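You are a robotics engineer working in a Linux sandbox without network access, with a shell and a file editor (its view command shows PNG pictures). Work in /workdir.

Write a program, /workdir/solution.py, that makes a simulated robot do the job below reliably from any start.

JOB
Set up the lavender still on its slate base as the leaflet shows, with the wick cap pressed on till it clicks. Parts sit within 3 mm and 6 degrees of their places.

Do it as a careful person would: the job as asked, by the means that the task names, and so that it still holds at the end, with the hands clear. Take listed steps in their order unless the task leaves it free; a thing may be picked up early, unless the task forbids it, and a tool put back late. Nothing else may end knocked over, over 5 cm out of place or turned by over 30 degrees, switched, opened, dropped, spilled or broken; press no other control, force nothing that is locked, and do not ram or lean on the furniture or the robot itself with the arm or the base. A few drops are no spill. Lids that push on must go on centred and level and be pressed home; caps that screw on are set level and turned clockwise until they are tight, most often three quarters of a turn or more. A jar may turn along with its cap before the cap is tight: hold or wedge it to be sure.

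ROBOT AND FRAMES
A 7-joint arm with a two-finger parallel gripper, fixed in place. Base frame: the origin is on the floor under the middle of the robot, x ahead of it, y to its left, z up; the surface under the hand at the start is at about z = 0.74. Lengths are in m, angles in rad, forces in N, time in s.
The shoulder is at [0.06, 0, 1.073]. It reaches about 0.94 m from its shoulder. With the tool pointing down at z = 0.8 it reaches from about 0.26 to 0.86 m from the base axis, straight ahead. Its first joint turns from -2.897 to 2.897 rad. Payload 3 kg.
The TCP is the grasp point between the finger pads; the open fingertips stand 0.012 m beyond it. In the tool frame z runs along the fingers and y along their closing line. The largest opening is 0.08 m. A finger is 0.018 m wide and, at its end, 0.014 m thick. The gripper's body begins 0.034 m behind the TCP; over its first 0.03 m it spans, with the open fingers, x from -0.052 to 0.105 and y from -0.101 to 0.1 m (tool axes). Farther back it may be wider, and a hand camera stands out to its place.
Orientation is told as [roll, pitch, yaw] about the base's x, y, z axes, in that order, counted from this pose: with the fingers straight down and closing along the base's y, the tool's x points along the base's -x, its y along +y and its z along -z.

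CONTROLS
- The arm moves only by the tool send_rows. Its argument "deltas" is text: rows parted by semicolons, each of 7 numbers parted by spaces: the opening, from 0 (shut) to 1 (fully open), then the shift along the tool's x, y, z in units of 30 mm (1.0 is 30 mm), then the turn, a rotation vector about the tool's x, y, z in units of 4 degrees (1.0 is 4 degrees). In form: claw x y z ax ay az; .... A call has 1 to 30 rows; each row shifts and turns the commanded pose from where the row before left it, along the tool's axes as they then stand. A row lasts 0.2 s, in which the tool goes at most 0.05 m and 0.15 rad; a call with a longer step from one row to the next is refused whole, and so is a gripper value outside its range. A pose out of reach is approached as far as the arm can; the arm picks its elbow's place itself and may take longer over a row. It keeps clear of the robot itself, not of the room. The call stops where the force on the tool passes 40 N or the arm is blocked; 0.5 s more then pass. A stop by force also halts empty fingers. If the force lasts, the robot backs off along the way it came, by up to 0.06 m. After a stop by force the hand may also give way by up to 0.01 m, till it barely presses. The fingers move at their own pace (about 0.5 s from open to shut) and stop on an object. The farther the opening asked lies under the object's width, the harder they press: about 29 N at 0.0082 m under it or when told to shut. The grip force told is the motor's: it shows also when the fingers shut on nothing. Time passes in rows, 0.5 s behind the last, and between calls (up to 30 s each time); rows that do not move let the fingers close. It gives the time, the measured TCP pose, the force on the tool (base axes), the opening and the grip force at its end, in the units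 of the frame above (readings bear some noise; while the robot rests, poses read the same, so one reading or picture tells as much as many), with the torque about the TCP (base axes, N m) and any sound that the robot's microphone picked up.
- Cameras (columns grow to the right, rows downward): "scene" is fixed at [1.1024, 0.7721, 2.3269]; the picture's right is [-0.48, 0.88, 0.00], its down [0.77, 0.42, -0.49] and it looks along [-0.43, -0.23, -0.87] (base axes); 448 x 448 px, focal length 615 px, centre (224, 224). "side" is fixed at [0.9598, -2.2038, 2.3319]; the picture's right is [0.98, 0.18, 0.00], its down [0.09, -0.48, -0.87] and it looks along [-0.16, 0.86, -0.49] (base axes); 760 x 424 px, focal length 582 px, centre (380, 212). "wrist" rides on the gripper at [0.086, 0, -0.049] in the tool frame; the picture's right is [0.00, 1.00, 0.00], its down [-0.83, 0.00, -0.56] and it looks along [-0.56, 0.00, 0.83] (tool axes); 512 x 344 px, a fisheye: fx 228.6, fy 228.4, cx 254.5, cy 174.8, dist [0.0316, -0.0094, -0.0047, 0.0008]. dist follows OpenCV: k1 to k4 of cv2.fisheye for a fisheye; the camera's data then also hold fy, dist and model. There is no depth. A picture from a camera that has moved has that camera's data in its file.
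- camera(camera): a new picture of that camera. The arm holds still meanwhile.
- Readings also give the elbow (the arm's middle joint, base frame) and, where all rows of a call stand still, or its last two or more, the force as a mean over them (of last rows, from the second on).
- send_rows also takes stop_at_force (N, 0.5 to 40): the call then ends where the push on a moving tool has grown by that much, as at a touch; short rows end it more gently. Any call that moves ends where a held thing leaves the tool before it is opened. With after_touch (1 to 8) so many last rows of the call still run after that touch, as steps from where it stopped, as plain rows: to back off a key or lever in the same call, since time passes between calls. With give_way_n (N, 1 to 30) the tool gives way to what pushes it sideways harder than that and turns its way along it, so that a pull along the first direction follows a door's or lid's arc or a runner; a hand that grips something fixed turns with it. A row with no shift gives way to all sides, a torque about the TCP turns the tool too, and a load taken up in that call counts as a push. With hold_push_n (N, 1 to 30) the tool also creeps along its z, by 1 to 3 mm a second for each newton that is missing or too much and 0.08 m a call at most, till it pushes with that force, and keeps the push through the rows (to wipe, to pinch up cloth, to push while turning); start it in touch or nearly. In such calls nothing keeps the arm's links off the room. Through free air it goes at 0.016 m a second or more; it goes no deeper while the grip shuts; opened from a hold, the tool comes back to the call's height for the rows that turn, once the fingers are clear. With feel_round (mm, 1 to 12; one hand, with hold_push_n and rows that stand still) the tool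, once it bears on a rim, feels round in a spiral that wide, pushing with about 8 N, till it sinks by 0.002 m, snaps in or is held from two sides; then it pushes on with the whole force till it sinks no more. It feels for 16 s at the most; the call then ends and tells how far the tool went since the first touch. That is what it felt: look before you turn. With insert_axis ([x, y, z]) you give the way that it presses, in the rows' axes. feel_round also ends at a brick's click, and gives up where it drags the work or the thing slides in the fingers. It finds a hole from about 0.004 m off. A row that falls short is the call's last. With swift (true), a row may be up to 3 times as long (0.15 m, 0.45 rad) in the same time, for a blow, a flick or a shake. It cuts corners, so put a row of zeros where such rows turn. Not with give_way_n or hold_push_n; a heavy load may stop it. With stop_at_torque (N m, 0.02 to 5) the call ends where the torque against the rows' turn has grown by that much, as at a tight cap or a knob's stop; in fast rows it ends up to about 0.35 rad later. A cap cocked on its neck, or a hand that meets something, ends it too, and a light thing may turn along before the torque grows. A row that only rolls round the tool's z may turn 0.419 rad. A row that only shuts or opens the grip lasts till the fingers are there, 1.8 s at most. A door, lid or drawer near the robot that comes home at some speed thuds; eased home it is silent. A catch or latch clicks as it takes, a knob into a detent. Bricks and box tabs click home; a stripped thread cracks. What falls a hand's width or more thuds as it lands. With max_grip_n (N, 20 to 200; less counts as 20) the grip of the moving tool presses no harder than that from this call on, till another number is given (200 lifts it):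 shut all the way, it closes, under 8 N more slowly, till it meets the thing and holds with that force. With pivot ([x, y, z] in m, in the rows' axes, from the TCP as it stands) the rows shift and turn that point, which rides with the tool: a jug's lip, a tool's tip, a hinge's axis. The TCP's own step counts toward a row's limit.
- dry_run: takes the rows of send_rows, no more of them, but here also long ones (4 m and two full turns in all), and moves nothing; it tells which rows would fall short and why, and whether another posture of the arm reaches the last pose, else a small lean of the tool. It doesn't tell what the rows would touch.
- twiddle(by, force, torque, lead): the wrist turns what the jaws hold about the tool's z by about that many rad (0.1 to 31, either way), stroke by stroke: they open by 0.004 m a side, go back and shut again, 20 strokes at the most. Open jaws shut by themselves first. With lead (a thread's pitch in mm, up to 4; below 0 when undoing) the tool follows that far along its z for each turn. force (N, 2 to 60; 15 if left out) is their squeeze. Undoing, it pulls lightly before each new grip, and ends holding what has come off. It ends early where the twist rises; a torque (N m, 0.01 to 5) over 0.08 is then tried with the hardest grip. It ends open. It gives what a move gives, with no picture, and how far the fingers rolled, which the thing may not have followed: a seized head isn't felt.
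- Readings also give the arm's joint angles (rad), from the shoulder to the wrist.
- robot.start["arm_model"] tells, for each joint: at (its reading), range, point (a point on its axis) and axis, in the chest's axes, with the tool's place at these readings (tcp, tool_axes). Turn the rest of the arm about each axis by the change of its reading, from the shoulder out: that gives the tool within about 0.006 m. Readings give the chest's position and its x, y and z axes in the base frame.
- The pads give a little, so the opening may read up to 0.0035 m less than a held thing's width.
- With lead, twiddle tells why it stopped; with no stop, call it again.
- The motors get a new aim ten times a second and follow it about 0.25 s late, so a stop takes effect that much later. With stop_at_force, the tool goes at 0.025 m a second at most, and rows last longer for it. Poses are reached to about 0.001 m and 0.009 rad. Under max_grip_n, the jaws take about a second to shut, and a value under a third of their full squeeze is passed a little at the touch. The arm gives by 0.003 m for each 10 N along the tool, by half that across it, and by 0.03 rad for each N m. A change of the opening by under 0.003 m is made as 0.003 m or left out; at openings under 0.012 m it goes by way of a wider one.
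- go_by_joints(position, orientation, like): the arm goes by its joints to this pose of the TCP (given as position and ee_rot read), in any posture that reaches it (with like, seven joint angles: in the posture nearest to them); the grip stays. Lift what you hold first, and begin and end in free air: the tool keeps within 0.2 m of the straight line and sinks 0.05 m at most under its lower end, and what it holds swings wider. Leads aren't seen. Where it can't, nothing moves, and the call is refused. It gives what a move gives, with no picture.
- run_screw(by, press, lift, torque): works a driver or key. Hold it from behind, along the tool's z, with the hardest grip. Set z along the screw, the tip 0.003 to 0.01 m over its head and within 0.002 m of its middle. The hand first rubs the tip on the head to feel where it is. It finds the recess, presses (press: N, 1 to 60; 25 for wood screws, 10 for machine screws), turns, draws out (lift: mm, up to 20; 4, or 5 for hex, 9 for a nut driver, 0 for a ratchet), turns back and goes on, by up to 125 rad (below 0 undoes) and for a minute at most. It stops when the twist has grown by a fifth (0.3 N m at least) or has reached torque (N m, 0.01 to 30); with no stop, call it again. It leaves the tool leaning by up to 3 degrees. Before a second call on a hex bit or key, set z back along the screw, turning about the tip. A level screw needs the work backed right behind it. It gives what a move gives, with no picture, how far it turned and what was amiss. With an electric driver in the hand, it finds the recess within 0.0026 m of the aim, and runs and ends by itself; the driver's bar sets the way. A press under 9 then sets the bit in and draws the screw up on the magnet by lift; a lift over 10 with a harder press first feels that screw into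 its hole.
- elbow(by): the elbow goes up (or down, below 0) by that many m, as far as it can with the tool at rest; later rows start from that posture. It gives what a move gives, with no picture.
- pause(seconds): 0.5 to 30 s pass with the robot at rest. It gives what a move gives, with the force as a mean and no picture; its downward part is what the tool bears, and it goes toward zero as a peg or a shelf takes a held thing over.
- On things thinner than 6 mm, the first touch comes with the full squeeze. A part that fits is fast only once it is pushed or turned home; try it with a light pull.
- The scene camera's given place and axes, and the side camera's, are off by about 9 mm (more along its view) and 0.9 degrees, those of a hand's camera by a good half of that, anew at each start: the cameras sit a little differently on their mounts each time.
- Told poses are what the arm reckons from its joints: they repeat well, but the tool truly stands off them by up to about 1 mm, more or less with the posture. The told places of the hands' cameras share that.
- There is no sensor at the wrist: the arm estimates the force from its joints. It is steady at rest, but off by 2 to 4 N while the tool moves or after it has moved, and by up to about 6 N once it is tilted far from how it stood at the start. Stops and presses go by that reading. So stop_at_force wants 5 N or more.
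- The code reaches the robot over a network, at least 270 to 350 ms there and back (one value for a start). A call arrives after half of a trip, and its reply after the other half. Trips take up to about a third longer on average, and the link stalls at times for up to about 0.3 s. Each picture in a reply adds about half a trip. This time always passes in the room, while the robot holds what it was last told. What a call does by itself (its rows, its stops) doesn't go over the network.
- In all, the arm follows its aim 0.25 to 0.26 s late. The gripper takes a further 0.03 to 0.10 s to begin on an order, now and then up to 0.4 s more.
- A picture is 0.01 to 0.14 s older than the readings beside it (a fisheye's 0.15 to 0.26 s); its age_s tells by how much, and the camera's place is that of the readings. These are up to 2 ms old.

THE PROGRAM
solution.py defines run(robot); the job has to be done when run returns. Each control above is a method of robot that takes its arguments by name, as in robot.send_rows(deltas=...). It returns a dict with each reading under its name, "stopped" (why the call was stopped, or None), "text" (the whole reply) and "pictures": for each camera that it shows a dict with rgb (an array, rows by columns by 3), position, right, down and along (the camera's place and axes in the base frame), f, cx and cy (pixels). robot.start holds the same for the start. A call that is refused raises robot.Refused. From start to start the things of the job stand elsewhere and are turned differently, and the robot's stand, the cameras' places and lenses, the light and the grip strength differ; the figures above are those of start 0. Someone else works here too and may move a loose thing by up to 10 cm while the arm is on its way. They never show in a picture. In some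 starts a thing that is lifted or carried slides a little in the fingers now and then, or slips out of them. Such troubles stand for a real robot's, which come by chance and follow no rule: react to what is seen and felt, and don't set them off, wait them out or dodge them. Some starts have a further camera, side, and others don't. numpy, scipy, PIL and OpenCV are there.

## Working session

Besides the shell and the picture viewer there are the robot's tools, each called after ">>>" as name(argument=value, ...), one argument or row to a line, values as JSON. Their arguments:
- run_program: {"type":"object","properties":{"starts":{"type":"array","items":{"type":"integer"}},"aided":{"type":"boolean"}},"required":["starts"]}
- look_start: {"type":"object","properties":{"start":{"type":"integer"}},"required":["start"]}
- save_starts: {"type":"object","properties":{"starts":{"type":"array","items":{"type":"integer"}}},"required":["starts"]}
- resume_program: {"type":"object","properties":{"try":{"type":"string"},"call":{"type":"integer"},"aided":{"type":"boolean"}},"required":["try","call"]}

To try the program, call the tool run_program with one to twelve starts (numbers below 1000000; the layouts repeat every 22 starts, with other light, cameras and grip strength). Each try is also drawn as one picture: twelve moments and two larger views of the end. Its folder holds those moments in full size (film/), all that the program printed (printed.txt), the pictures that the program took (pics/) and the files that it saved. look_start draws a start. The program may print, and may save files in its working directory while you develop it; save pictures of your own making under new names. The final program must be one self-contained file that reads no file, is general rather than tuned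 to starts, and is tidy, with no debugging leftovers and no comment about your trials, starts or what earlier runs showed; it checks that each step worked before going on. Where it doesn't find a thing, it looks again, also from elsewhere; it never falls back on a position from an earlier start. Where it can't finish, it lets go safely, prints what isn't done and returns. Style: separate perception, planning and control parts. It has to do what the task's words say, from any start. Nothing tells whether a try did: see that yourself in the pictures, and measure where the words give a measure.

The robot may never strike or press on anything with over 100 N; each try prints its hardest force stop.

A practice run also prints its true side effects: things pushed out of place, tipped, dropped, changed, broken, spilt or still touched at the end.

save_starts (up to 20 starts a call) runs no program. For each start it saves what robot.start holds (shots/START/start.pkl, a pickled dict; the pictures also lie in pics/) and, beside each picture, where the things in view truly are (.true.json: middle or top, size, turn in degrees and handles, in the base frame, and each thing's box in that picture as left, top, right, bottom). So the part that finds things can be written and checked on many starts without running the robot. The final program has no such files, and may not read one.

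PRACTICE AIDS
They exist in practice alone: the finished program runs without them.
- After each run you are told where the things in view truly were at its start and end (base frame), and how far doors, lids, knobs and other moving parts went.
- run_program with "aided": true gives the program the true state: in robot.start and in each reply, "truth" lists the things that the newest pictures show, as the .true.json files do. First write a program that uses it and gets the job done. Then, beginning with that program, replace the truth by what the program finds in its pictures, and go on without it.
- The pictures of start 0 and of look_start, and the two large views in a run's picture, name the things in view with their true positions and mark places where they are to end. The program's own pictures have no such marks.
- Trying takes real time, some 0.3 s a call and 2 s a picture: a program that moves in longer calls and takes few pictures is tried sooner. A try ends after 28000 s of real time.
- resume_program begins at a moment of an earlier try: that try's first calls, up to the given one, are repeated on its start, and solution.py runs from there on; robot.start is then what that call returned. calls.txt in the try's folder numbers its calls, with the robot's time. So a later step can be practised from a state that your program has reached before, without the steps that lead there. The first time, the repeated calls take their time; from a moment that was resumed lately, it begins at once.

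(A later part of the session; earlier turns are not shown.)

```bash
cd /workdir/dev/src; cat c4_scene.py d1_plan.py d2_parts.py
```

```text
ON_TABLE = [2 * MM, 2 * MM, 0, 0, 0, 0.005]
IN_SEAT = [2 * MM, 2 * MM, 0.3 * MM, 0.005, 0.005, 0.05]
IN_HAND = [MM, 0.3 * MM, MM, 0.01, 0.02, 0.01]
ANY_WAY = [4 * MM, 4 * MM, 4 * MM, 0.12, 0.12, 0.12]


def fit_freely(body, views, others, reach=6 * MM):
    """Fits a body that may have shifted and tilted a little in any way."""
    guess, _ = search(body, views, shifts_within(reach, 1.5 * MM, rise=reach), others)
    return refine(guess, views, ANY_WAY, others, reaches=(5, 4, 3, 2, 1.5, 1.5))


def fit_load(load, view):
    """Where the view shows the load, which may have slid down in the fingers."""
    local = copy.copy(view)
    local.tool, local.camera = np.eye(4), inverse(view.tool) @ view.camera
    guess, _ = search(load, [local], -np.arange(0, 18, 0.5)[:, None] * MM * upward(view.tool))
    (_, kept_shown), (slid, shown) = (refine(body, [local], IN_HAND) for body in (load, guess))
    dev_note("load", held=load, kept_shown=kept_shown, slid=(slid.frame - load.frame)[:3, 3], shown=shown)  # DEV
    return slid if gap(slid.frame, load.frame) > 1.5 * MM and shown > kept_shown - 0.02 else load


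def misfit(frame, place, shape):
    """How far a part is from its place, as a share of what the job allows."""
    off = inverse(place) @ frame
    yaw = wrapped(yaw_of(off), shape.period) if shape.period else 0
    distance = np.linalg.norm(apply(off, shape.middle) - shape.middle)
    return max(distance / (3 * MM), np.hypot(tilt_of(off), yaw) / np.radians(6))


def in_sight(body, views, others):
    """The views that show enough of the body's outline to judge it by."""
    near = [view for view in nearest_views(views, body, 4)
            if np.linalg.norm(view.eye - body.middle) < 0.5]
    return [view for view in near if Outline(view, body, others).outer.sum() > 30]


def find_stray(volume, views, shape, others):
    """Finds a part that may have fallen: on the table or on something flat, any way up."""
    flat = [body for body in others if body.shape in (SLATE, RACK)]
    taken = [body for body in others if body.shape not in (SLATE, RACK, RING, STAND)]
    rests = [laid_out(shape).frame] * (shape is not PIPE) + shape.fallen_rests()
    fits = []
    for rest, height in itertools.product(rests, (0, 18 * MM)):
        bodies = volume.candidates(Body(shape, raised(rest, height)), 30, taken)
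        bodies = [body for body in bodies
                  if any(base.covers(body.middle[None])[0] for base in flat) == bool(height)]
        fits += [settle(body, nearest_views(views, body, 4), 8 * MM, others) for body in bodies[:3]]
    body, quality = max(fits, key=lambda fit: fit[1], default=(None, 0))
    dev_note("stray", body=body, quality=quality)  # DEV
    return body if quality > 0.4 else None


class Scene:
    """What is known of the things on the table. Placed parts count from the slate."""

    def __init__(self, steps):
        self.steps, self.slate, self.ground = steps, None, None
        self.fixtures, self.loose, self.placed = [], [], {}

    @property
    def level(self):
        return self.slate.frame[2, 3] if self.slate else TABLE_LEVEL

    def built(self, *without):
        return [Body(part.shape, self.slate.frame @ part.frame)
                for name, part in self.placed.items() if name not in without]

    def bodies(self, *without):
        """All that is known, except these loose bodies and the parts placed in these steps."""
        known = [self.slate, *self.fixtures, *self.loose, *self.built(*without)]
        return [body for body in known if body not in (None, *without)]

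    def near(self, frame, *without):
        """The bodies that may hide something at this pose from a camera above it."""
        return [body for body in self.bodies(*without)
                if level_gap(body.frame, frame) < body.shape.extent + 0.15]

    def missing(self):
        """The steps whose parts are neither in their places nor known to lie about."""
        stock, missing = Counter(body.shape for body in self.loose), []
        for step in self.steps:
            stock[step.shape] -= step.name not in self.placed
            if step.name not in self.placed and stock[step.shape] < 0:
                missing.append(step)
        return missing

    def seat(self, step):
        """The step's place, moved along with what it rests on where that stands clearly off."""
        places = {other.name: other.place for other in self.steps}
        offsets = [(self.placed[name].frame - places[name])[:3, 3] * [1, 1, 0]
                   for name in step.supports]
        offset = np.mean(offsets or [np.zeros(3)], 0)
        return shifted(step.place, unit(offset) * max(np.linalg.norm(offset) - 0.7 * MM, 0))

    def take_stock(self, views, middle, reach):
        """Brings all this up to date with views of a stretch of the table. Tells whether
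        everything is accounted for."""
        volume = ColourVolume(views, middle, reach, self.level)
        if not self.still_there(self.slate, views):
            slate = find_slate(volume, views)
            if slate is None:
                return False
            self.slate = slate
        self.fixtures = [body for body in self.fixtures
                         if body.shape is RACK or self.still_there(body, views)]
        if not self.fixture(LEAFLET):
            self.fixtures += filter(None, [find_leaflet(volume, views, [self.slate])])
        for step in reversed(self.steps):
            if step.name in self.placed:
                self.inspect(step, views)
        self.loose = [body for body in self.loose if self.still_there(body, views)]
        if self.ground is None:
            self.find_laid_out(volume, views)
        else:
            self.find_strays(volume, views)
        dev_scene(self)  # DEV
        return not self.missing()

    def fixture(self, shape):
        return next((body for body in self.fixtures if body.shape is shape), None)

    def still_there(self, body, views):
        others = self.near(body.frame, body)
        views = in_sight(body, views, others)
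        quality = settle(body, views, 3 * MM, others)[1] if len(views) > 1 else 1.0
        if quality < 0.5: dev_note("doubt", shape=_names()[body.shape], body=body, quality=quality)  # DEV
        return quality > 0.3

    def inspect(self, step, views):
        """Measures a placed part. One that sits badly counts as loose again if it can be
        taken off; one that isn't there counts as missing."""
        part = Body(step.shape, self.slate.frame @ self.placed[step.name].frame)
        others = self.near(part.frame, step.name)
        views = in_sight(part, views, others)
        if len(views) < 2 or any(step.name in other.supports and other.name in self.placed
                                 for other in self.steps):
            return
        (seated, seated_shown), (free, free_shown) = (refine(part, views, IN_SEAT, others),
                                                      fit_freely(part, views, others))
        part = free if free_shown > seated_shown + 0.1 else seated
        off = misfit(part.frame, self.slate.frame @ step.place, step.shape)
        dev_note("inspect", name=step.name, seated_shown=seated_shown, free_shown=free_shown, off=off, part=inverse(self.slate.frame @ step.place) @ part.frame)  # DEV
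        if max(seated_shown, free_shown) < 0.25:
            del self.placed[step.name]
        elif off > 0.75 and not step.drop:
            del self.placed[step.name]
            self.loose.append(part)
        else:
            self.placed[step.name] = Body(step.shape, inverse(self.slate.frame) @ part.frame)

    def find_laid_out(self, volume, views):
        wanted = [PIPE_IN_STAND if step.shape is PIPE else step.shape for step in self.missing()]
        taken = [body for body in self.bodies() if body.shape is not RACK]
        for body in find_parts(volume, views, wanted, taken):
            if body.shape is PIPE_IN_STAND:
                self.fixtures.append(Body(STAND, body.frame))
                body = Body(PIPE, body.frame)
            self.loose.append(body)
        if not self.missing():
            legs = np.array([body.frame[:2, 3] for body in self.loose if body.shape is LEG])
            x, y = np.linalg.svd(legs - legs.mean(0))[2][0]
            self.fixtures.append(Body(RACK, upright((*legs.mean(0), self.level), np.arctan2(y, x))))
            self.ground = np.array([body.middle[:2] for body in (self.slate, *self.loose)])

    def find_strays(self, volume, views):
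        for step in self.missing():
            if step.shape is PIPE and not self.fixture(STAND):
                for body in find_parts(volume, views, [PIPE_IN_STAND], [self.slate]):
                    self.fixtures.append(Body(STAND, body.frame))
                    self.loose.append(Body(PIPE, body.frame))
        for step in self.missing():
            self.loose += filter(None, [find_stray(volume, views, step.shape, self.bodies())])

# ======================================================================================
# Planning
# ======================================================================================

DOWN = np.diag([-1.0, 1.0, -1.0, 1.0])
LOOK_HEIGHT = 60 * MM


class Arm:
    """The arm's kinematics, with the elbow kept up."""

    def __init__(self, start):
        model = start["arm_model"]
        chest = np.array(start["chest position"])
        self.rest, self.limits = np.array(model["at"]), np.array(model["range"])
        self.points, self.axes = np.array(model["point"]) + chest, unit(np.array(model["axis"]))
        self.tool = pose(np.array(model["tcp"]) + chest,
                         Rotation.from_matrix(np.array(model["tool_axes"]).T).as_rotvec())
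        self.shoulder = self.points[0] * [1, 1, 0]

    def forward(self, angles):
        """For rows of joint angles: the tool's pose, and each joint's point and axis."""
        frames = np.tile(np.eye(4), (len(angles), 1, 1))
        points, axes = [], []
        for point, axis, change in zip(self.points, self.axes, (angles - self.rest).T):
            points.append(frames[:, :3, :3] @ point + frames[:, :3, 3])
            axes.append(frames[:, :3, :3] @ axis)
            turn = np.tile(np.eye(4), (len(angles), 1, 1))
            turn[:, :3, :3] = Rotation.from_rotvec(change[:, None] * axis).as_matrix()
            turn[:, :3, 3] = point - turn[:, :3, :3] @ point
            frames = frames @ turn
        return frames @ self.tool, np.stack(points, 1), np.stack(axes, 1)

    def solve(self, tools):
        """For each pose of the tool: how awkward it is (infinite: out of reach), and each
        joint's point and axis."""
        tools = np.array(tools)
        polar = np.array([self.polar(tool) for tool in tools])
        angles = np.tile([0, 0.4, 0, 1.9, 0, 0.9, 0.0], (len(tools), 1))
        angles[:, 0], angles[:, 6] = polar[:, 0], -polar[:, 3]
        for _ in range(20):
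            reached, points, axes = self.forward(angles)
            turns = Rotation.from_matrix(tools[:, :3, :3] @ reached[:, :3, :3].swapaxes(1, 2))
            errors = np.c_[tools[:, :3, 3] - reached[:, :3, 3], 0.3 * turns.as_rotvec()]
            rates = np.concatenate([np.cross(axes, reached[:, None, :3, 3] - points), 0.3 * axes], 2)
            rates[:, 2] = 0
            steps = np.linalg.solve(rates @ rates.swapaxes(1, 2) + 2e-4 * np.eye(7),
                                    rates @ errors[..., None])[..., 0]
            angles += steps / np.maximum(np.abs(steps).max(1, keepdims=True) / 0.3, 1)
        low, high = self.limits.T + [[0.3], [-0.3]]
        low[3], low[5] = 0.62, 0.22
        slack = np.minimum(angles - low, high - angles) * [1, 1, 1, 0.8, 1, 1.5, 1]
        awkward = (np.maximum(1 - slack / 0.4, 0) ** 2).sum(1)
        feasible = (slack.min(1) > 0) & (np.linalg.norm(errors, axis=1) < MM)
        return np.where(feasible, awkward, np.inf), np.concatenate([points, axes], 2)

    def polar(self, tool):
        """A pose as azimuth and distance from the shoulder, height, twist of the wrist and
        two angles of lean. Between two poses the wrist can follow these straight."""
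        x, y, height = tool[:3, 3] - self.shoulder
        azimuth, yaw = np.arctan2(y, x), yaw_of(tool @ DOWN)
        middle = -self.limits[6].mean()
        lean = rotvec_of(spin(-yaw) @ tool @ DOWN)
        twist = middle + wrapped(yaw - azimuth - middle)
        return np.array([azimuth, np.hypot(x, y), height, twist, *lean[:2]])

    def tool_at(self, azimuth, distance, height, twist=0.0, roll=0.0, pitch=0.0):
        position = self.shoulder + distance * heading(azimuth) + height * UP
        return upright(position, azimuth + twist) @ pose(rotvec=(roll, pitch, 0)) @ DOWN


@dataclass
class Grip:
    """The tool's pose in a part's frame, the part's width there, and the way (tool axes)
    by which the open hand leaves it."""

    tool: np.ndarray
    width: float
    way: np.ndarray
    cost: float = 0.0

    @property
    def opening(self):
        return self.width + 14 * MM

    def backed_off(self, tool, distance=LOOK_HEIGHT):
        return tool @ pose(distance * self.way)


@dataclass
class Transfer:
    """A body, a grip on it and the frame to bring it to. `turn` is the one of the body's
    symmetries that suits the grip."""

    body: Body
    turn: np.ndarray
    grip: Grip
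    target: np.ndarray
    cost: float
    aside: bool = False

    def tool(self, body):
        return body.frame @ self.turn @ self.grip.tool


class Planner:
    """Finds grips and routes that keep the hand, the arm and the load off the bodies."""

    FAR = 30 * MM

    def __init__(self, arm, level, bodies):
        self.arm, self.level = arm, level
        clouds = [body.cloud() for body in bodies] + [np.zeros((1, 3))]
        self.obstacles = cKDTree(np.concatenate(clouds))

    def clearance(self, points, within=FAR):
        """The table's top is known more exactly than the bodies, so it may be closer."""
        nearest = self.obstacles.query(points, distance_upper_bound=within)[0].min()
        return min(nearest, points[:, 2].min() - self.level + 1.5 * MM, within)

    def arm_clearance(self, tool, joints):
        """The forearm and the wrist count as chains of balls; they bulge to the left."""
        points, axes = joints[:, :3], joints[:, 3:]
        wrist, left = points[5], axes[5]
        waist = wrist - 0.2 * axes[4]
        chains = [(points[3], waist, 62 * MM), (waist + 0.03 * left, wrist + 0.08 * left, 45 * MM),
                  (wrist - 0.01 * left, wrist + 0.07 * left, 50 * MM), (wrist, points[6], 52 * MM),
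                  (points[6] - 0.03 * axes[6], apply(tool, (0, 0, -0.14)), 46 * MM)]
        return min(self.clearance(steps_between(first, second, 20 * MM), radius + self.FAR) - radius
                   for first, second, radius in chains)

    def lean_costs(self, tools):
        """A quick first judgement of poses by how the hand leans."""
        lean = np.arccos(np.clip(-tools[..., 2, 2], -1, 1))
        lowest = (tools[..., 2, :3] @ PALM.hull.T).min(-1) + tools[..., 2, 3]
        return np.where((lean < 1.35) & (lowest > self.level + 3.5 * MM),
                        3.5 * lean + 2 * np.abs(tools[..., 2, 1]), np.inf)

    def stance_costs(self, tools, grip, costs, limit):
        """Adds to these costs what it takes to reach each pose and to stand there."""
        costs = np.where(costs < limit, costs, np.inf)
        hopeful = np.flatnonzero(np.isfinite(costs))
        if not len(hopeful):
            return costs
        awkward, joints = self.arm.solve(tools[hopeful])
        costs[hopeful] += np.maximum(awkward, self.arm.solve(grip.backed_off(tools[hopeful]))[0])
        sweep = np.array([0, 20 * MM, 40 * MM])[:, None, None] * grip.way
        tips = (finger_cloud(grip.opening) + sweep).reshape(-1, 3)
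        least, ample = np.array([[2.4, 5, 5], [8, 20, 30]]) * MM
        for index, posture in zip(hopeful, joints):
            if costs[index] < limit:
                tool = tools[index]
                gaps = np.array([self.clearance(apply(tool, tips), 10 * MM),
                                 self.clearance(apply(tool, PALM.cloud)),
                                 self.arm_clearance(tool, posture)])
                tight = np.maximum((ample - gaps) / (ample - least), 0)
                costs[index] += np.inf if tight.max() > 1 else (tight ** 2) @ [0.7, 1.5, 1.0]
        return np.where(costs < limit, costs, np.inf)

    def transfer(self, body, grips, targets, target_costs=0.0):
        """The best way to bring the body to one of these frames. None if there is none."""
        turns, holds = body.shape.symmetries(), np.array([grip.tool for grip in grips])[:, None]
        takes, sets = body.frame @ turns @ holds, targets @ holds
        take_costs = self.lean_costs(takes) + [[grip.cost] for grip in grips]
        set_costs = self.lean_costs(sets) + target_costs
        bounds = take_costs.min(1) + set_costs.min(1)
        best, least = None, np.inf
        for index in np.argsort(bounds):
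            if bounds[index] >= least:
                break
            grip = grips[index]
            taking = self.stance_costs(takes[index], grip, take_costs[index],
                                       least - set_costs[index].min())
            if np.isinf(taking.min()):
                continue
            setting = self.stance_costs(sets[index], grip, set_costs[index], least - taking.min())
            first, last = (np.array([self.arm.polar(tool)[3] if np.isfinite(cost) else 0
                                     for tool, cost in zip(tools[index], costs)])
                           for tools, costs in ((takes, taking), (sets, setting)))
            costs = taking[:, None] + setting + 0.05 * abs(first[:, None] - last) + 0.02 * abs(last)
            if costs.min() < least:
                least = costs.min()
                take, target = np.unravel_index(costs.argmin(), costs.shape)
                best = Transfer(body, turns[take], grip, targets[target], least)
        return best

    def free_spots(self, ground, room, count=6):
        """Spots within these corners of the table that have this room round them."""
        spots = grid(*[np.arange(-0.2, 1, 0.02)] * 2).reshape(-1, 2)
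        spots = spots[Delaunay(0.85 * ground + 0.15 * ground.mean(0)).find_simplex(spots) >= 0]
        rooms = cKDTree(self.obstacles.data[:, :2]).query(spots)[0]
        merits = np.minimum(rooms, room + 0.08) - 0.15 * abs(np.linalg.norm(spots, axis=1) - 0.62)
        chosen = []
        for index in np.argsort(-merits):
            if rooms[index] > room and all(np.linalg.norm(spots[index] - at) > 0.08 for at in chosen):
                chosen.append(spots[index])
        return [np.array([*spot, self.level]) for spot in chosen[:count]]

    def route(self, start, goal, opening, load=None):
        """Poses from start to goal: up, across and down, as low as is safe. `load` is a
        body in the tool's frame. None if there is no such route."""
        points = [PALM.cloud, finger_cloud(opening)] + ([load.cloud()] if load else [])
        points = np.concatenate(points)
        points = points[thinned(points, 7 * MM)]
        first, last = self.arm.polar(start), self.arm.polar(goal)
        heights = max(first[2], last[2]) + np.arange(0, 0.33, 0.03)
        options = sorted(itertools.product(heights, (0, 0.04, 0.08, 0.14, 0.22)), key=sum)
        for height, drawn_in in [(0, 0), *options]:
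            corners = np.array([first, first, last, last])
            corners[1:3, 2] = np.maximum(corners[1:3, 2], height)
            corners[1:3, 1] = np.minimum(corners[1:3, 1], corners[:, 1].max() - drawn_in)
            path = self.paced(corners)
            if self.is_clear(path, points):
                return path
        return None

    def paced(self, corners):
        """The poses along these polar corners, a row's step apart, slow at the ends."""
        scales = np.array([corners[:, 1].max(), 1, 1, 0.36, 0.36, 0.36])
        reach = np.r_[0, np.cumsum(np.linalg.norm(np.diff(corners, axis=0) * scales, axis=1) + 1e-9)]
        marks = [0.0]
        while marks[-1] < reach[-1]:
            marks.append(marks[-1] + min(36 * MM, 10 * MM + 0.6 * marks[-1],
                                         5 * MM + 0.4 * (reach[-1] - marks[-1])))
        marks = np.array(marks[1:]) * reach[-1] / marks[-1]
        return [self.arm.tool_at(*place) for place in
                np.stack([np.interp(marks, reach, column) for column in corners.T], 1)]

    def is_clear(self, path, points):
        for tool in path:
            needed = min(25 * MM, 4 * MM + 0.3 * min(gap(tool, path[0]), gap(tool, path[-1])))
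            if self.clearance(apply(tool, points), needed) < needed:
                return False
        awkward, joints = self.arm.solve(path)
        reachable = np.isfinite(awkward)
        return (reachable[reachable.argmax() + 2:-2].all() and reachable[-3:].any()
                and all(self.arm_clearance(*both) > 5 * MM for both in zip(path, joints)))


def finger_cloud(opening):
    return np.concatenate([finger.cloud() for finger in fingers(np.eye(4), opening)])


LOOK_HEIGHT = 60 * MM



def upward(tool):
    """The direction between the open fingers that is nearest to the part's axis."""
    return unit(tool[2, :3] * [1, 0, 1])


def top_grips(at, width, yaws=(0,), cost=0.0):
    """Grips at a point (mm), from above or leaning about the closing line. A leaning hand
    takes hold higher, so that the fingertips reach no lower."""
    grips = []
    for yaw, pitch in itertools.product(np.radians(yaws), np.radians(range(-40, 41, 8))):
        dip = 12 * (np.cos(pitch) - 1) + 10 * abs(np.sin(pitch))
        tool = upright((np.array(at) + dip * UP) * MM, yaw) @ tip(pitch) @ DOWN
        grips.append(Grip(tool, width * MM, upward(tool), cost))
    return grips


def wall_grips(radius, height, width, angles):
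    return [grip for angle in angles
            for grip in top_grips(radius * heading(np.radians(angle)) + height * UP, width,
                                  (angle + 90, angle - 90), abs(angle - angles[0]) / 60)]


def pipe_grips():
    """Grips on the slanting stretch of the pipe, rolled round it and leaning along it."""
    along, leans, grips = unit(np.array([145, 0, -55.0])), np.radians(range(-56, 57, 8)), []
    for offset, width in ((0, 18), (-10, 18), (10, 18), (-36, 10), (-46, 10), (38, 10), (56, 10)):
        at = (np.array([-5, 0, 84.4]) + offset * along) * MM
        for roll, pitch, yaw in itertools.product(leans, leans, (0, np.pi)):
            tool = pose(at, roll * along) @ tip(pitch) @ spin(yaw) @ DOWN
            grips.append(Grip(tool, width * MM, upward(tool), abs(offset) / 35))
    return grips


# Where a part that has fallen over can be held: point (mm), width (mm), yaws of the hand.
SIDE_HOLDS = {
    BURNER: [((0, 0, 12), 40, [0])],
    BEAKER: [((0, 0, 32), 40, [0]), ((0, 0, 12), 40, [0])],
    CAP: [((0, 0, 10), 26, [0])],
    LEG: [((0, 0, 55), 14, [0]), ((0, 0, 44), 14, [0])],
    BOILER: [((0, 0, 68), 56, [0])],
    BUCKET: [((0, 48.9, 63), 4, [0, 180])],
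    COLUMN: [((0, 0, 42), 56, [0]), ((0, 0, 20), 56, [0])],
    CARTRIDGE: [((0, 0, 10), 44, [0])],
    HEAD: [((0, 0, 54), 19, [0]), ((0, 0, 23), 60, [0])],
    COIL: [((0, 0, 77), 19, range(0, 360, 30))],
    PIPE: [((72.5, 0, 42), 10, [90, 270]), ((-72.5, 0, 94), 10, [90, 270])],
}


@functools.cache
def side_grips(shape):
    """Grips from all round the closing line at which the hand itself clears the part. The
    pads have to reach well past the part's widest line."""
    grips = []
    for at, width, yaws in SIDE_HOLDS.get(shape, []):
        tips = finger_cloud((width + 14) * MM)
        for yaw, pitch, short in itertools.product(np.radians(yaws), np.radians(range(-180, 180, 5)),
                                                   (0, 4, 7, 10, 12.5)):
            tool = upright(np.array(at) * MM, yaw) @ tip(pitch) @ pose(short * MM * UP) @ DOWN
            if (12 - short) * abs(np.sin(pitch)) + 9 * abs(np.cos(pitch)) > 4.5 and all(
                    np.isinf(shape.tree.query(apply(tool, cloud), distance_upper_bound=gap_)[0]).all()
                    for cloud, gap_ in ((tips, 2.5 * MM), (PALM.cloud, 6 * MM))):
                grips.append(Grip(tool, width * MM, -UP, short / 12))
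    return grips


def parking_frames(body, spots):
    """Frames in which the body can be let go on these spots to settle nearer to upright,
    or at least no further from it; with what each costs."""
    roll = np.arctan2(body.frame[2, 1], -body.frame[2, 0]) * (not body.stands)
    roll = roll * bool(body.shape.period)
    options = []
    for rank, (tilt, margin) in enumerate(body.shape.stable_tilts(roll)):
        if tilt < tilt_of(body.frame) + 0.3:
            options += [(body.shape.resting(tip(tilt + lean) @ spin(roll)), 12 * rank + 9 * abs(lean))
                        for lean in np.radians([0, 10, 20, 30]) if lean < 0.55 * margin]
    frames, costs = zip(*((upright(spot, yaw) @ rest, cost + 0.1 * index)
                          for index, spot in enumerate(spots) for rest, cost in options
                          for yaw in np.radians(range(0, 360, 20))))
    return np.array(frames), np.array(costs)


@dataclass
class Step:
    """One part of the still: its place in the slate's frame, how deep it sinks in there,
    how it is held, the parts that it rests on, and how far it has to be let fall."""

    name: str
    shape: Shape
    place: np.ndarray
    depth: float
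    grips: list
    supports: tuple
    drop: float = 0.0


def leaflet_steps():
    def step(name, shape, spot, height, depth, grips, *supports, drop=0):
        place = pose((spot + height * UP) * MM)
        return Step(name, shape, place, depth * MM, grips, supports, drop * MM)

    legs = [f"leg {number}" for number in range(1, 7)]
    ring_grips = wall_grips(47.2, 15.5, 7, (30, 10, 50))
    coil_grips = [grip for yaw in range(-165, 181, 15)
                  for grip in top_grips((0, 0, 77), 19, (yaw,), max(0, 1.2 - abs(yaw) / 75))]
    return [
        step("burner", BURNER, FLAME, 18, 4, top_grips((0, 0, 19.5), 40)),
        step("beaker", BEAKER, DROP, 18, 4, top_grips((0, 0, 28), 40)),
        step("wick cap", CAP, FLAME, 40, 7, top_grips((0, 0, 15.5), 26), "burner"),
        *(step(leg, LEG, hole, 7, 11, top_grips((0, 0, 55), 14)) for leg, hole in zip(legs, HOLES)),
        step("flame ring", RING, FLAME, 68, 11, ring_grips, *legs[:3]),
        step("drop ring", RING, DROP, 68, 11, ring_grips, *legs[3:]),
        step("boiler", BOILER, FLAME, 74, 8, top_grips((0, 0, 73.5), 56), "flame ring"),
        step("bucket", BUCKET, DROP, 74, 8, wall_grips(48.9, 60, 4, (0,)), "drop ring"),
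        step("column", COLUMN, FLAME, 139, 9, top_grips((0, 0, 40), 56), "boiler"),
        step("coil", COIL, DROP, 86, 58, coil_grips, "bucket"),
        step("cartridge", CARTRIDGE, FLAME, 153, 38, top_grips((0, 0, 24), 44), "column", drop=29),
        step("head", HEAD, FLAME, 182, 9, top_grips((0, 0, 60), 19), "column"),
        step("pipe", PIPE, 0 * UP, 158, 14, pipe_grips(), "head", "coil"),
    ]
```

```bash
cd /workdir/dev/src; cat e1_hand.py g_dev.py
```

```text
# ======================================================================================
# Control
# ======================================================================================

class Trouble(Exception):
    """Something didn't go as planned. `spot` is where to look, if not under the hand."""

    def __init__(self, what, spot=None):
        super().__init__(what)
        self.spot = spot


def straight(start, goal, step, turn=0.1):
    """Poses on the straight way from start to goal, at most `step` and `turn` apart."""
    rotvec = rotvec_of(inverse(start) @ goal)
    count = int(max(gap(start, goal) / step, np.linalg.norm(rotvec) / turn)) + 1
    return [shifted(start @ pose(rotvec=share * rotvec), share * (goal - start)[:3, 3])
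            for share in np.arange(1, count + 1) / count]


class Hand:
    """Moves the tool and the fingers. Each move counts from the measured pose, so that a
    series of short moves works off what friction leaves over."""

    ROW_SHIFT, ROW_TURN, ROWS, SPAN = 30 * MM, np.radians(4), 30, 80 * MM

    def __init__(self, robot):
        self.robot, self.reading = robot, robot.start
        self.asked, self.held_width = self.width, None

    @property
    def tool(self):
        turn = Rotation.from_euler("xyz", self.reading["ee_rot"]).as_rotvec()
        return pose(self.reading["position"], turn) @ DOWN

    @property
    def width(self):
        return self.reading["gripper_width"]

    def heard(self, *sounds):
        return any(sound in str(self.reading.get("heard")) for sound in sounds)

    def send(self, steps, openings=None, **options):
        """Sends steps in the tool's own axes. Tells whether they all ran."""
        rows = [[min(opening / self.SPAN, 1), *step[:3, 3] / self.ROW_SHIFT,
                 *rotvec_of(step) / self.ROW_TURN]
                for step, opening in zip(steps, openings or itertools.repeat(self.asked))]
        for first in range(0, len(rows), self.ROWS):
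            text = "; ".join(" ".join(f"{value:.5f}" for value in row)
                             for row in rows[first:first + self.ROWS])
            self.reading = self.robot.send_rows(deltas=text, **options)
            dev_call(self, rows, options)  # DEV
            if self.held_width and self.width < 0.5 * self.held_width:
                self.held_width = None
                raise Trouble("a part slipped out of the fingers")
            if self.reading["stopped"]:
                return False
        return True

    def follow(self, path, rests=0, **options):
        poses = [self.tool]
        for goal in path:
            poses += straight(poses[-1], goal, 45 * MM, 0.14)
        steps = [inverse(here) @ there for here, there in zip(poses, poses[1:])]
        return self.send(steps + rests * [np.eye(4)], **options)

    def travel(self, path):
        if not self.follow(path, rests=2) or gap(self.tool, path[-1]) > 8 * MM:
            raise Trouble("the arm didn't get to where it was sent")

    def withdraw(self, distance=LOOK_HEIGHT, way=UP):
        """Straight away along this direction, slowly at first."""
        start = self.tool
        clear = shifted(start, min(distance, 18 * MM) * way)
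        self.follow(straight(start, clear, 5 * MM)
                    + straight(clear, shifted(start, distance * way), 15 * MM), rests=2)

    def approach(self, goal, distances, way=UP):
        """Nears the goal by way of these distances from it. Tells whether it touched nothing."""
        return all(self.follow([shifted(goal, distance * way)], stop_at_force=8)
                   for distance in distances)

    def sink(self, depth):
        """Straight down by this depth at most. Tells whether it touched something."""
        path = straight(self.tool, raised(self.tool, -depth), 3 * MM)
        return not self.follow(path, stop_at_force=6)

    def press(self, force, shift=(0, 0, 0), rows=4, **options):
        """Pushes straight down with this force, while it moves sideways by `shift`."""
        axes = self.tool[:3, :3]
        self.send(rows * [pose(np.array(shift) @ axes / rows)], hold_push_n=force,
                  insert_axis=(-UP @ axes).tolist(), **options)

    def set_fingers(self, *openings):
        self.held_width = None
        self.send(len(openings) * [np.eye(4)], openings)
        self.asked = openings[-1]

    def grasp(self, width):
        """Shuts, gently at first. Tells whether a thing of this width is in the fingers."""
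        self.set_fingers(width + 6 * MM, width + 2 * MM, 0, 0)
        if max(width - 6 * MM, 0.8 * MM) < self.width < width + 3 * MM:
            self.held_width = self.width
        return bool(self.held_width)

    def let_go(self, grip):
        """Opens, gently at first, and leaves the way that the grip allows."""
        self.set_fingers(*[self.width + 3.2 * MM] * 2, grip.opening)
        self.withdraw(way=self.tool[:3, :3] @ grip.way)


class Camera:
    """Takes views with the hand camera."""

    def __init__(self, robot, hand):
        self.robot, self.hand = robot, hand
        self.mount, self.table, self.offsets = CAMERA_MOUNT, None, []

    def look(self):
        """The camera's told pose is finer than the tool's, but stands off it by a fixed shift."""
        reply = self.robot.camera(camera="wrist")
        picture = reply["pictures"]["wrist"]
        axes = np.array([picture[key] for key in ("right", "down", "along")]).T
        tool = pose(picture["position"], Rotation.from_matrix(axes).as_rotvec())
        tool = tool @ inverse(CAMERA_MOUNT)
        self.offsets.append((self.hand.tool - tool)[:3, 3])
        view = View(picture, shifted(tool, np.median(self.offsets, 0)), self.hand.width, self.mount)
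        if self.table is not None:
            view.odds = colour_odds(view, self.table)
        dev_picture(self, view, reply)  # DEV
        return view

    def learn_colours(self, views):
        self.table = table_tint(views)
        for view in views:
            view.odds = colour_odds(view, self.table)

    def remount(self, mount, views):
        self.mount = mount
        for view in views:
            view.camera = view.tool @ mount


class Station:
    """The hand, the camera and what is known of the table, for the parts of the job to share."""

    def __init__(self, robot):
        self.hand, self.arm, self.scene = Hand(robot), Arm(robot.start), Scene(leaflet_steps())
        self.camera = Camera(robot, self.hand)

    def planner(self, *without):
        return Planner(self.arm, self.scene.level, self.scene.bodies(*without))

    def go(self, goal, load=None):
        path = self.planner().route(self.hand.tool, goal, self.hand.width, load)
        if path is None:
            raise Trouble("there is no clear route")
        self.hand.travel(path)
import pickle as _pickle, sys as _sys, time as _time, resource as _resource  # DEV
DEV = dict(calls=0, pics=0, on=False)  # DEV
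def _fmt(v):  # DEV
    if isinstance(v, Body): v = v.frame  # DEV
    if isinstance(v, np.ndarray) and v.shape == (4, 4): return f"{np.round(v[:3, 3] * 1000, 1).tolist()}/{np.round(np.degrees(rotvec_of(v)), 1).tolist()}"  # DEV
    if isinstance(v, np.ndarray): return str(np.round(v * 1000, 1).tolist())  # DEV
    if isinstance(v, float): return f"{v:.3g}"  # DEV
    if isinstance(v, str) and "\n" in v: return " | ".join(l for l in v.split("\n") if not l.startswith(("clock", "position", "ee_rot", "wrist_t", "gripper_", "joint", "elbow", "chest", "contact_f")))  # DEV
    return str(v)  # DEV
def _names(): return {v: k for k, v in globals().items() if isinstance(v, Shape)}  # DEV
def _log(entry, line):  # DEV
    if not DEV["on"]:  # DEV
        if DEV.get("print"): print(line)  # DEV
        return  # DEV
    with open("log.pkl", "ab") as f: _pickle.dump(entry, f)  # DEV
    with open("log.txt", "a") as f: f.write(line + "\n")  # DEV
def dev_call(hand, rows, options):  # DEV
    r = hand.reading; DEV["calls"] += 1  # DEV
    _log(dict(kind="call", rows=np.array(rows), options=options, reading={k: v for k, v in r.items() if k != "pictures"}),  # DEV
         f"   c{DEV['calls']} t{r['clock']} n{len(rows)} { {k: v for k, v in options.items() if k != 'insert_axis'} or ''} p{r['position']} F{r['contact_force']} w{r['gripper_width']} g{r['gripper_force']} {_fmt(r['text'])}")  # DEV
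def dev_picture(camera, view, reply):  # DEV
    f = _sys._getframe(2); tag = f.f_code.co_name; DEV["calls"] += 1; DEV["pics"] += 1  # DEV
    _log(dict(kind="pic", tag=tag, step=DEV.get("step"), picture=reply["pictures"]["wrist"], tool=view.tool, opening=view.opening, truth=reply.get("truth"), mount=camera.mount, table=camera.table),  # DEV
         f"   pic {DEV['pics'] - 1} {tag} {_resource.getrusage(0).ru_maxrss // 1024}MB")  # DEV
def dev_note(kind, **what):  # DEV
    _log(dict(kind=kind, step=DEV.get("step"), **{k: v.frame if isinstance(v, Body) else v for k, v in what.items()}), f"{kind} [{DEV.get('step')}] " + " ".join(f"{k}={_fmt(v)}" for k, v in what.items()))  # DEV
def dev_scene(scene, kind="scene"):  # DEV
    n = _names(); pack = lambda bodies: [(n[b.shape], b.frame) for b in bodies]  # DEV
    _log(dict(kind=kind, slate=scene.slate and scene.slate.frame, fixtures=pack(scene.fixtures), loose=pack(scene.loose), placed={k: b.frame for k, b in scene.placed.items()}, ground=scene.ground),  # DEV
         kind + f" placed {len(scene.placed)} missing {[s.name for s in scene.missing()]} " + " ".join(f"{n[b.shape]}{np.round(b.middle, 3).tolist()}t{np.degrees(tilt_of(b.frame)):.0f}" for b in scene.loose if not b.stands))  # DEV
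```

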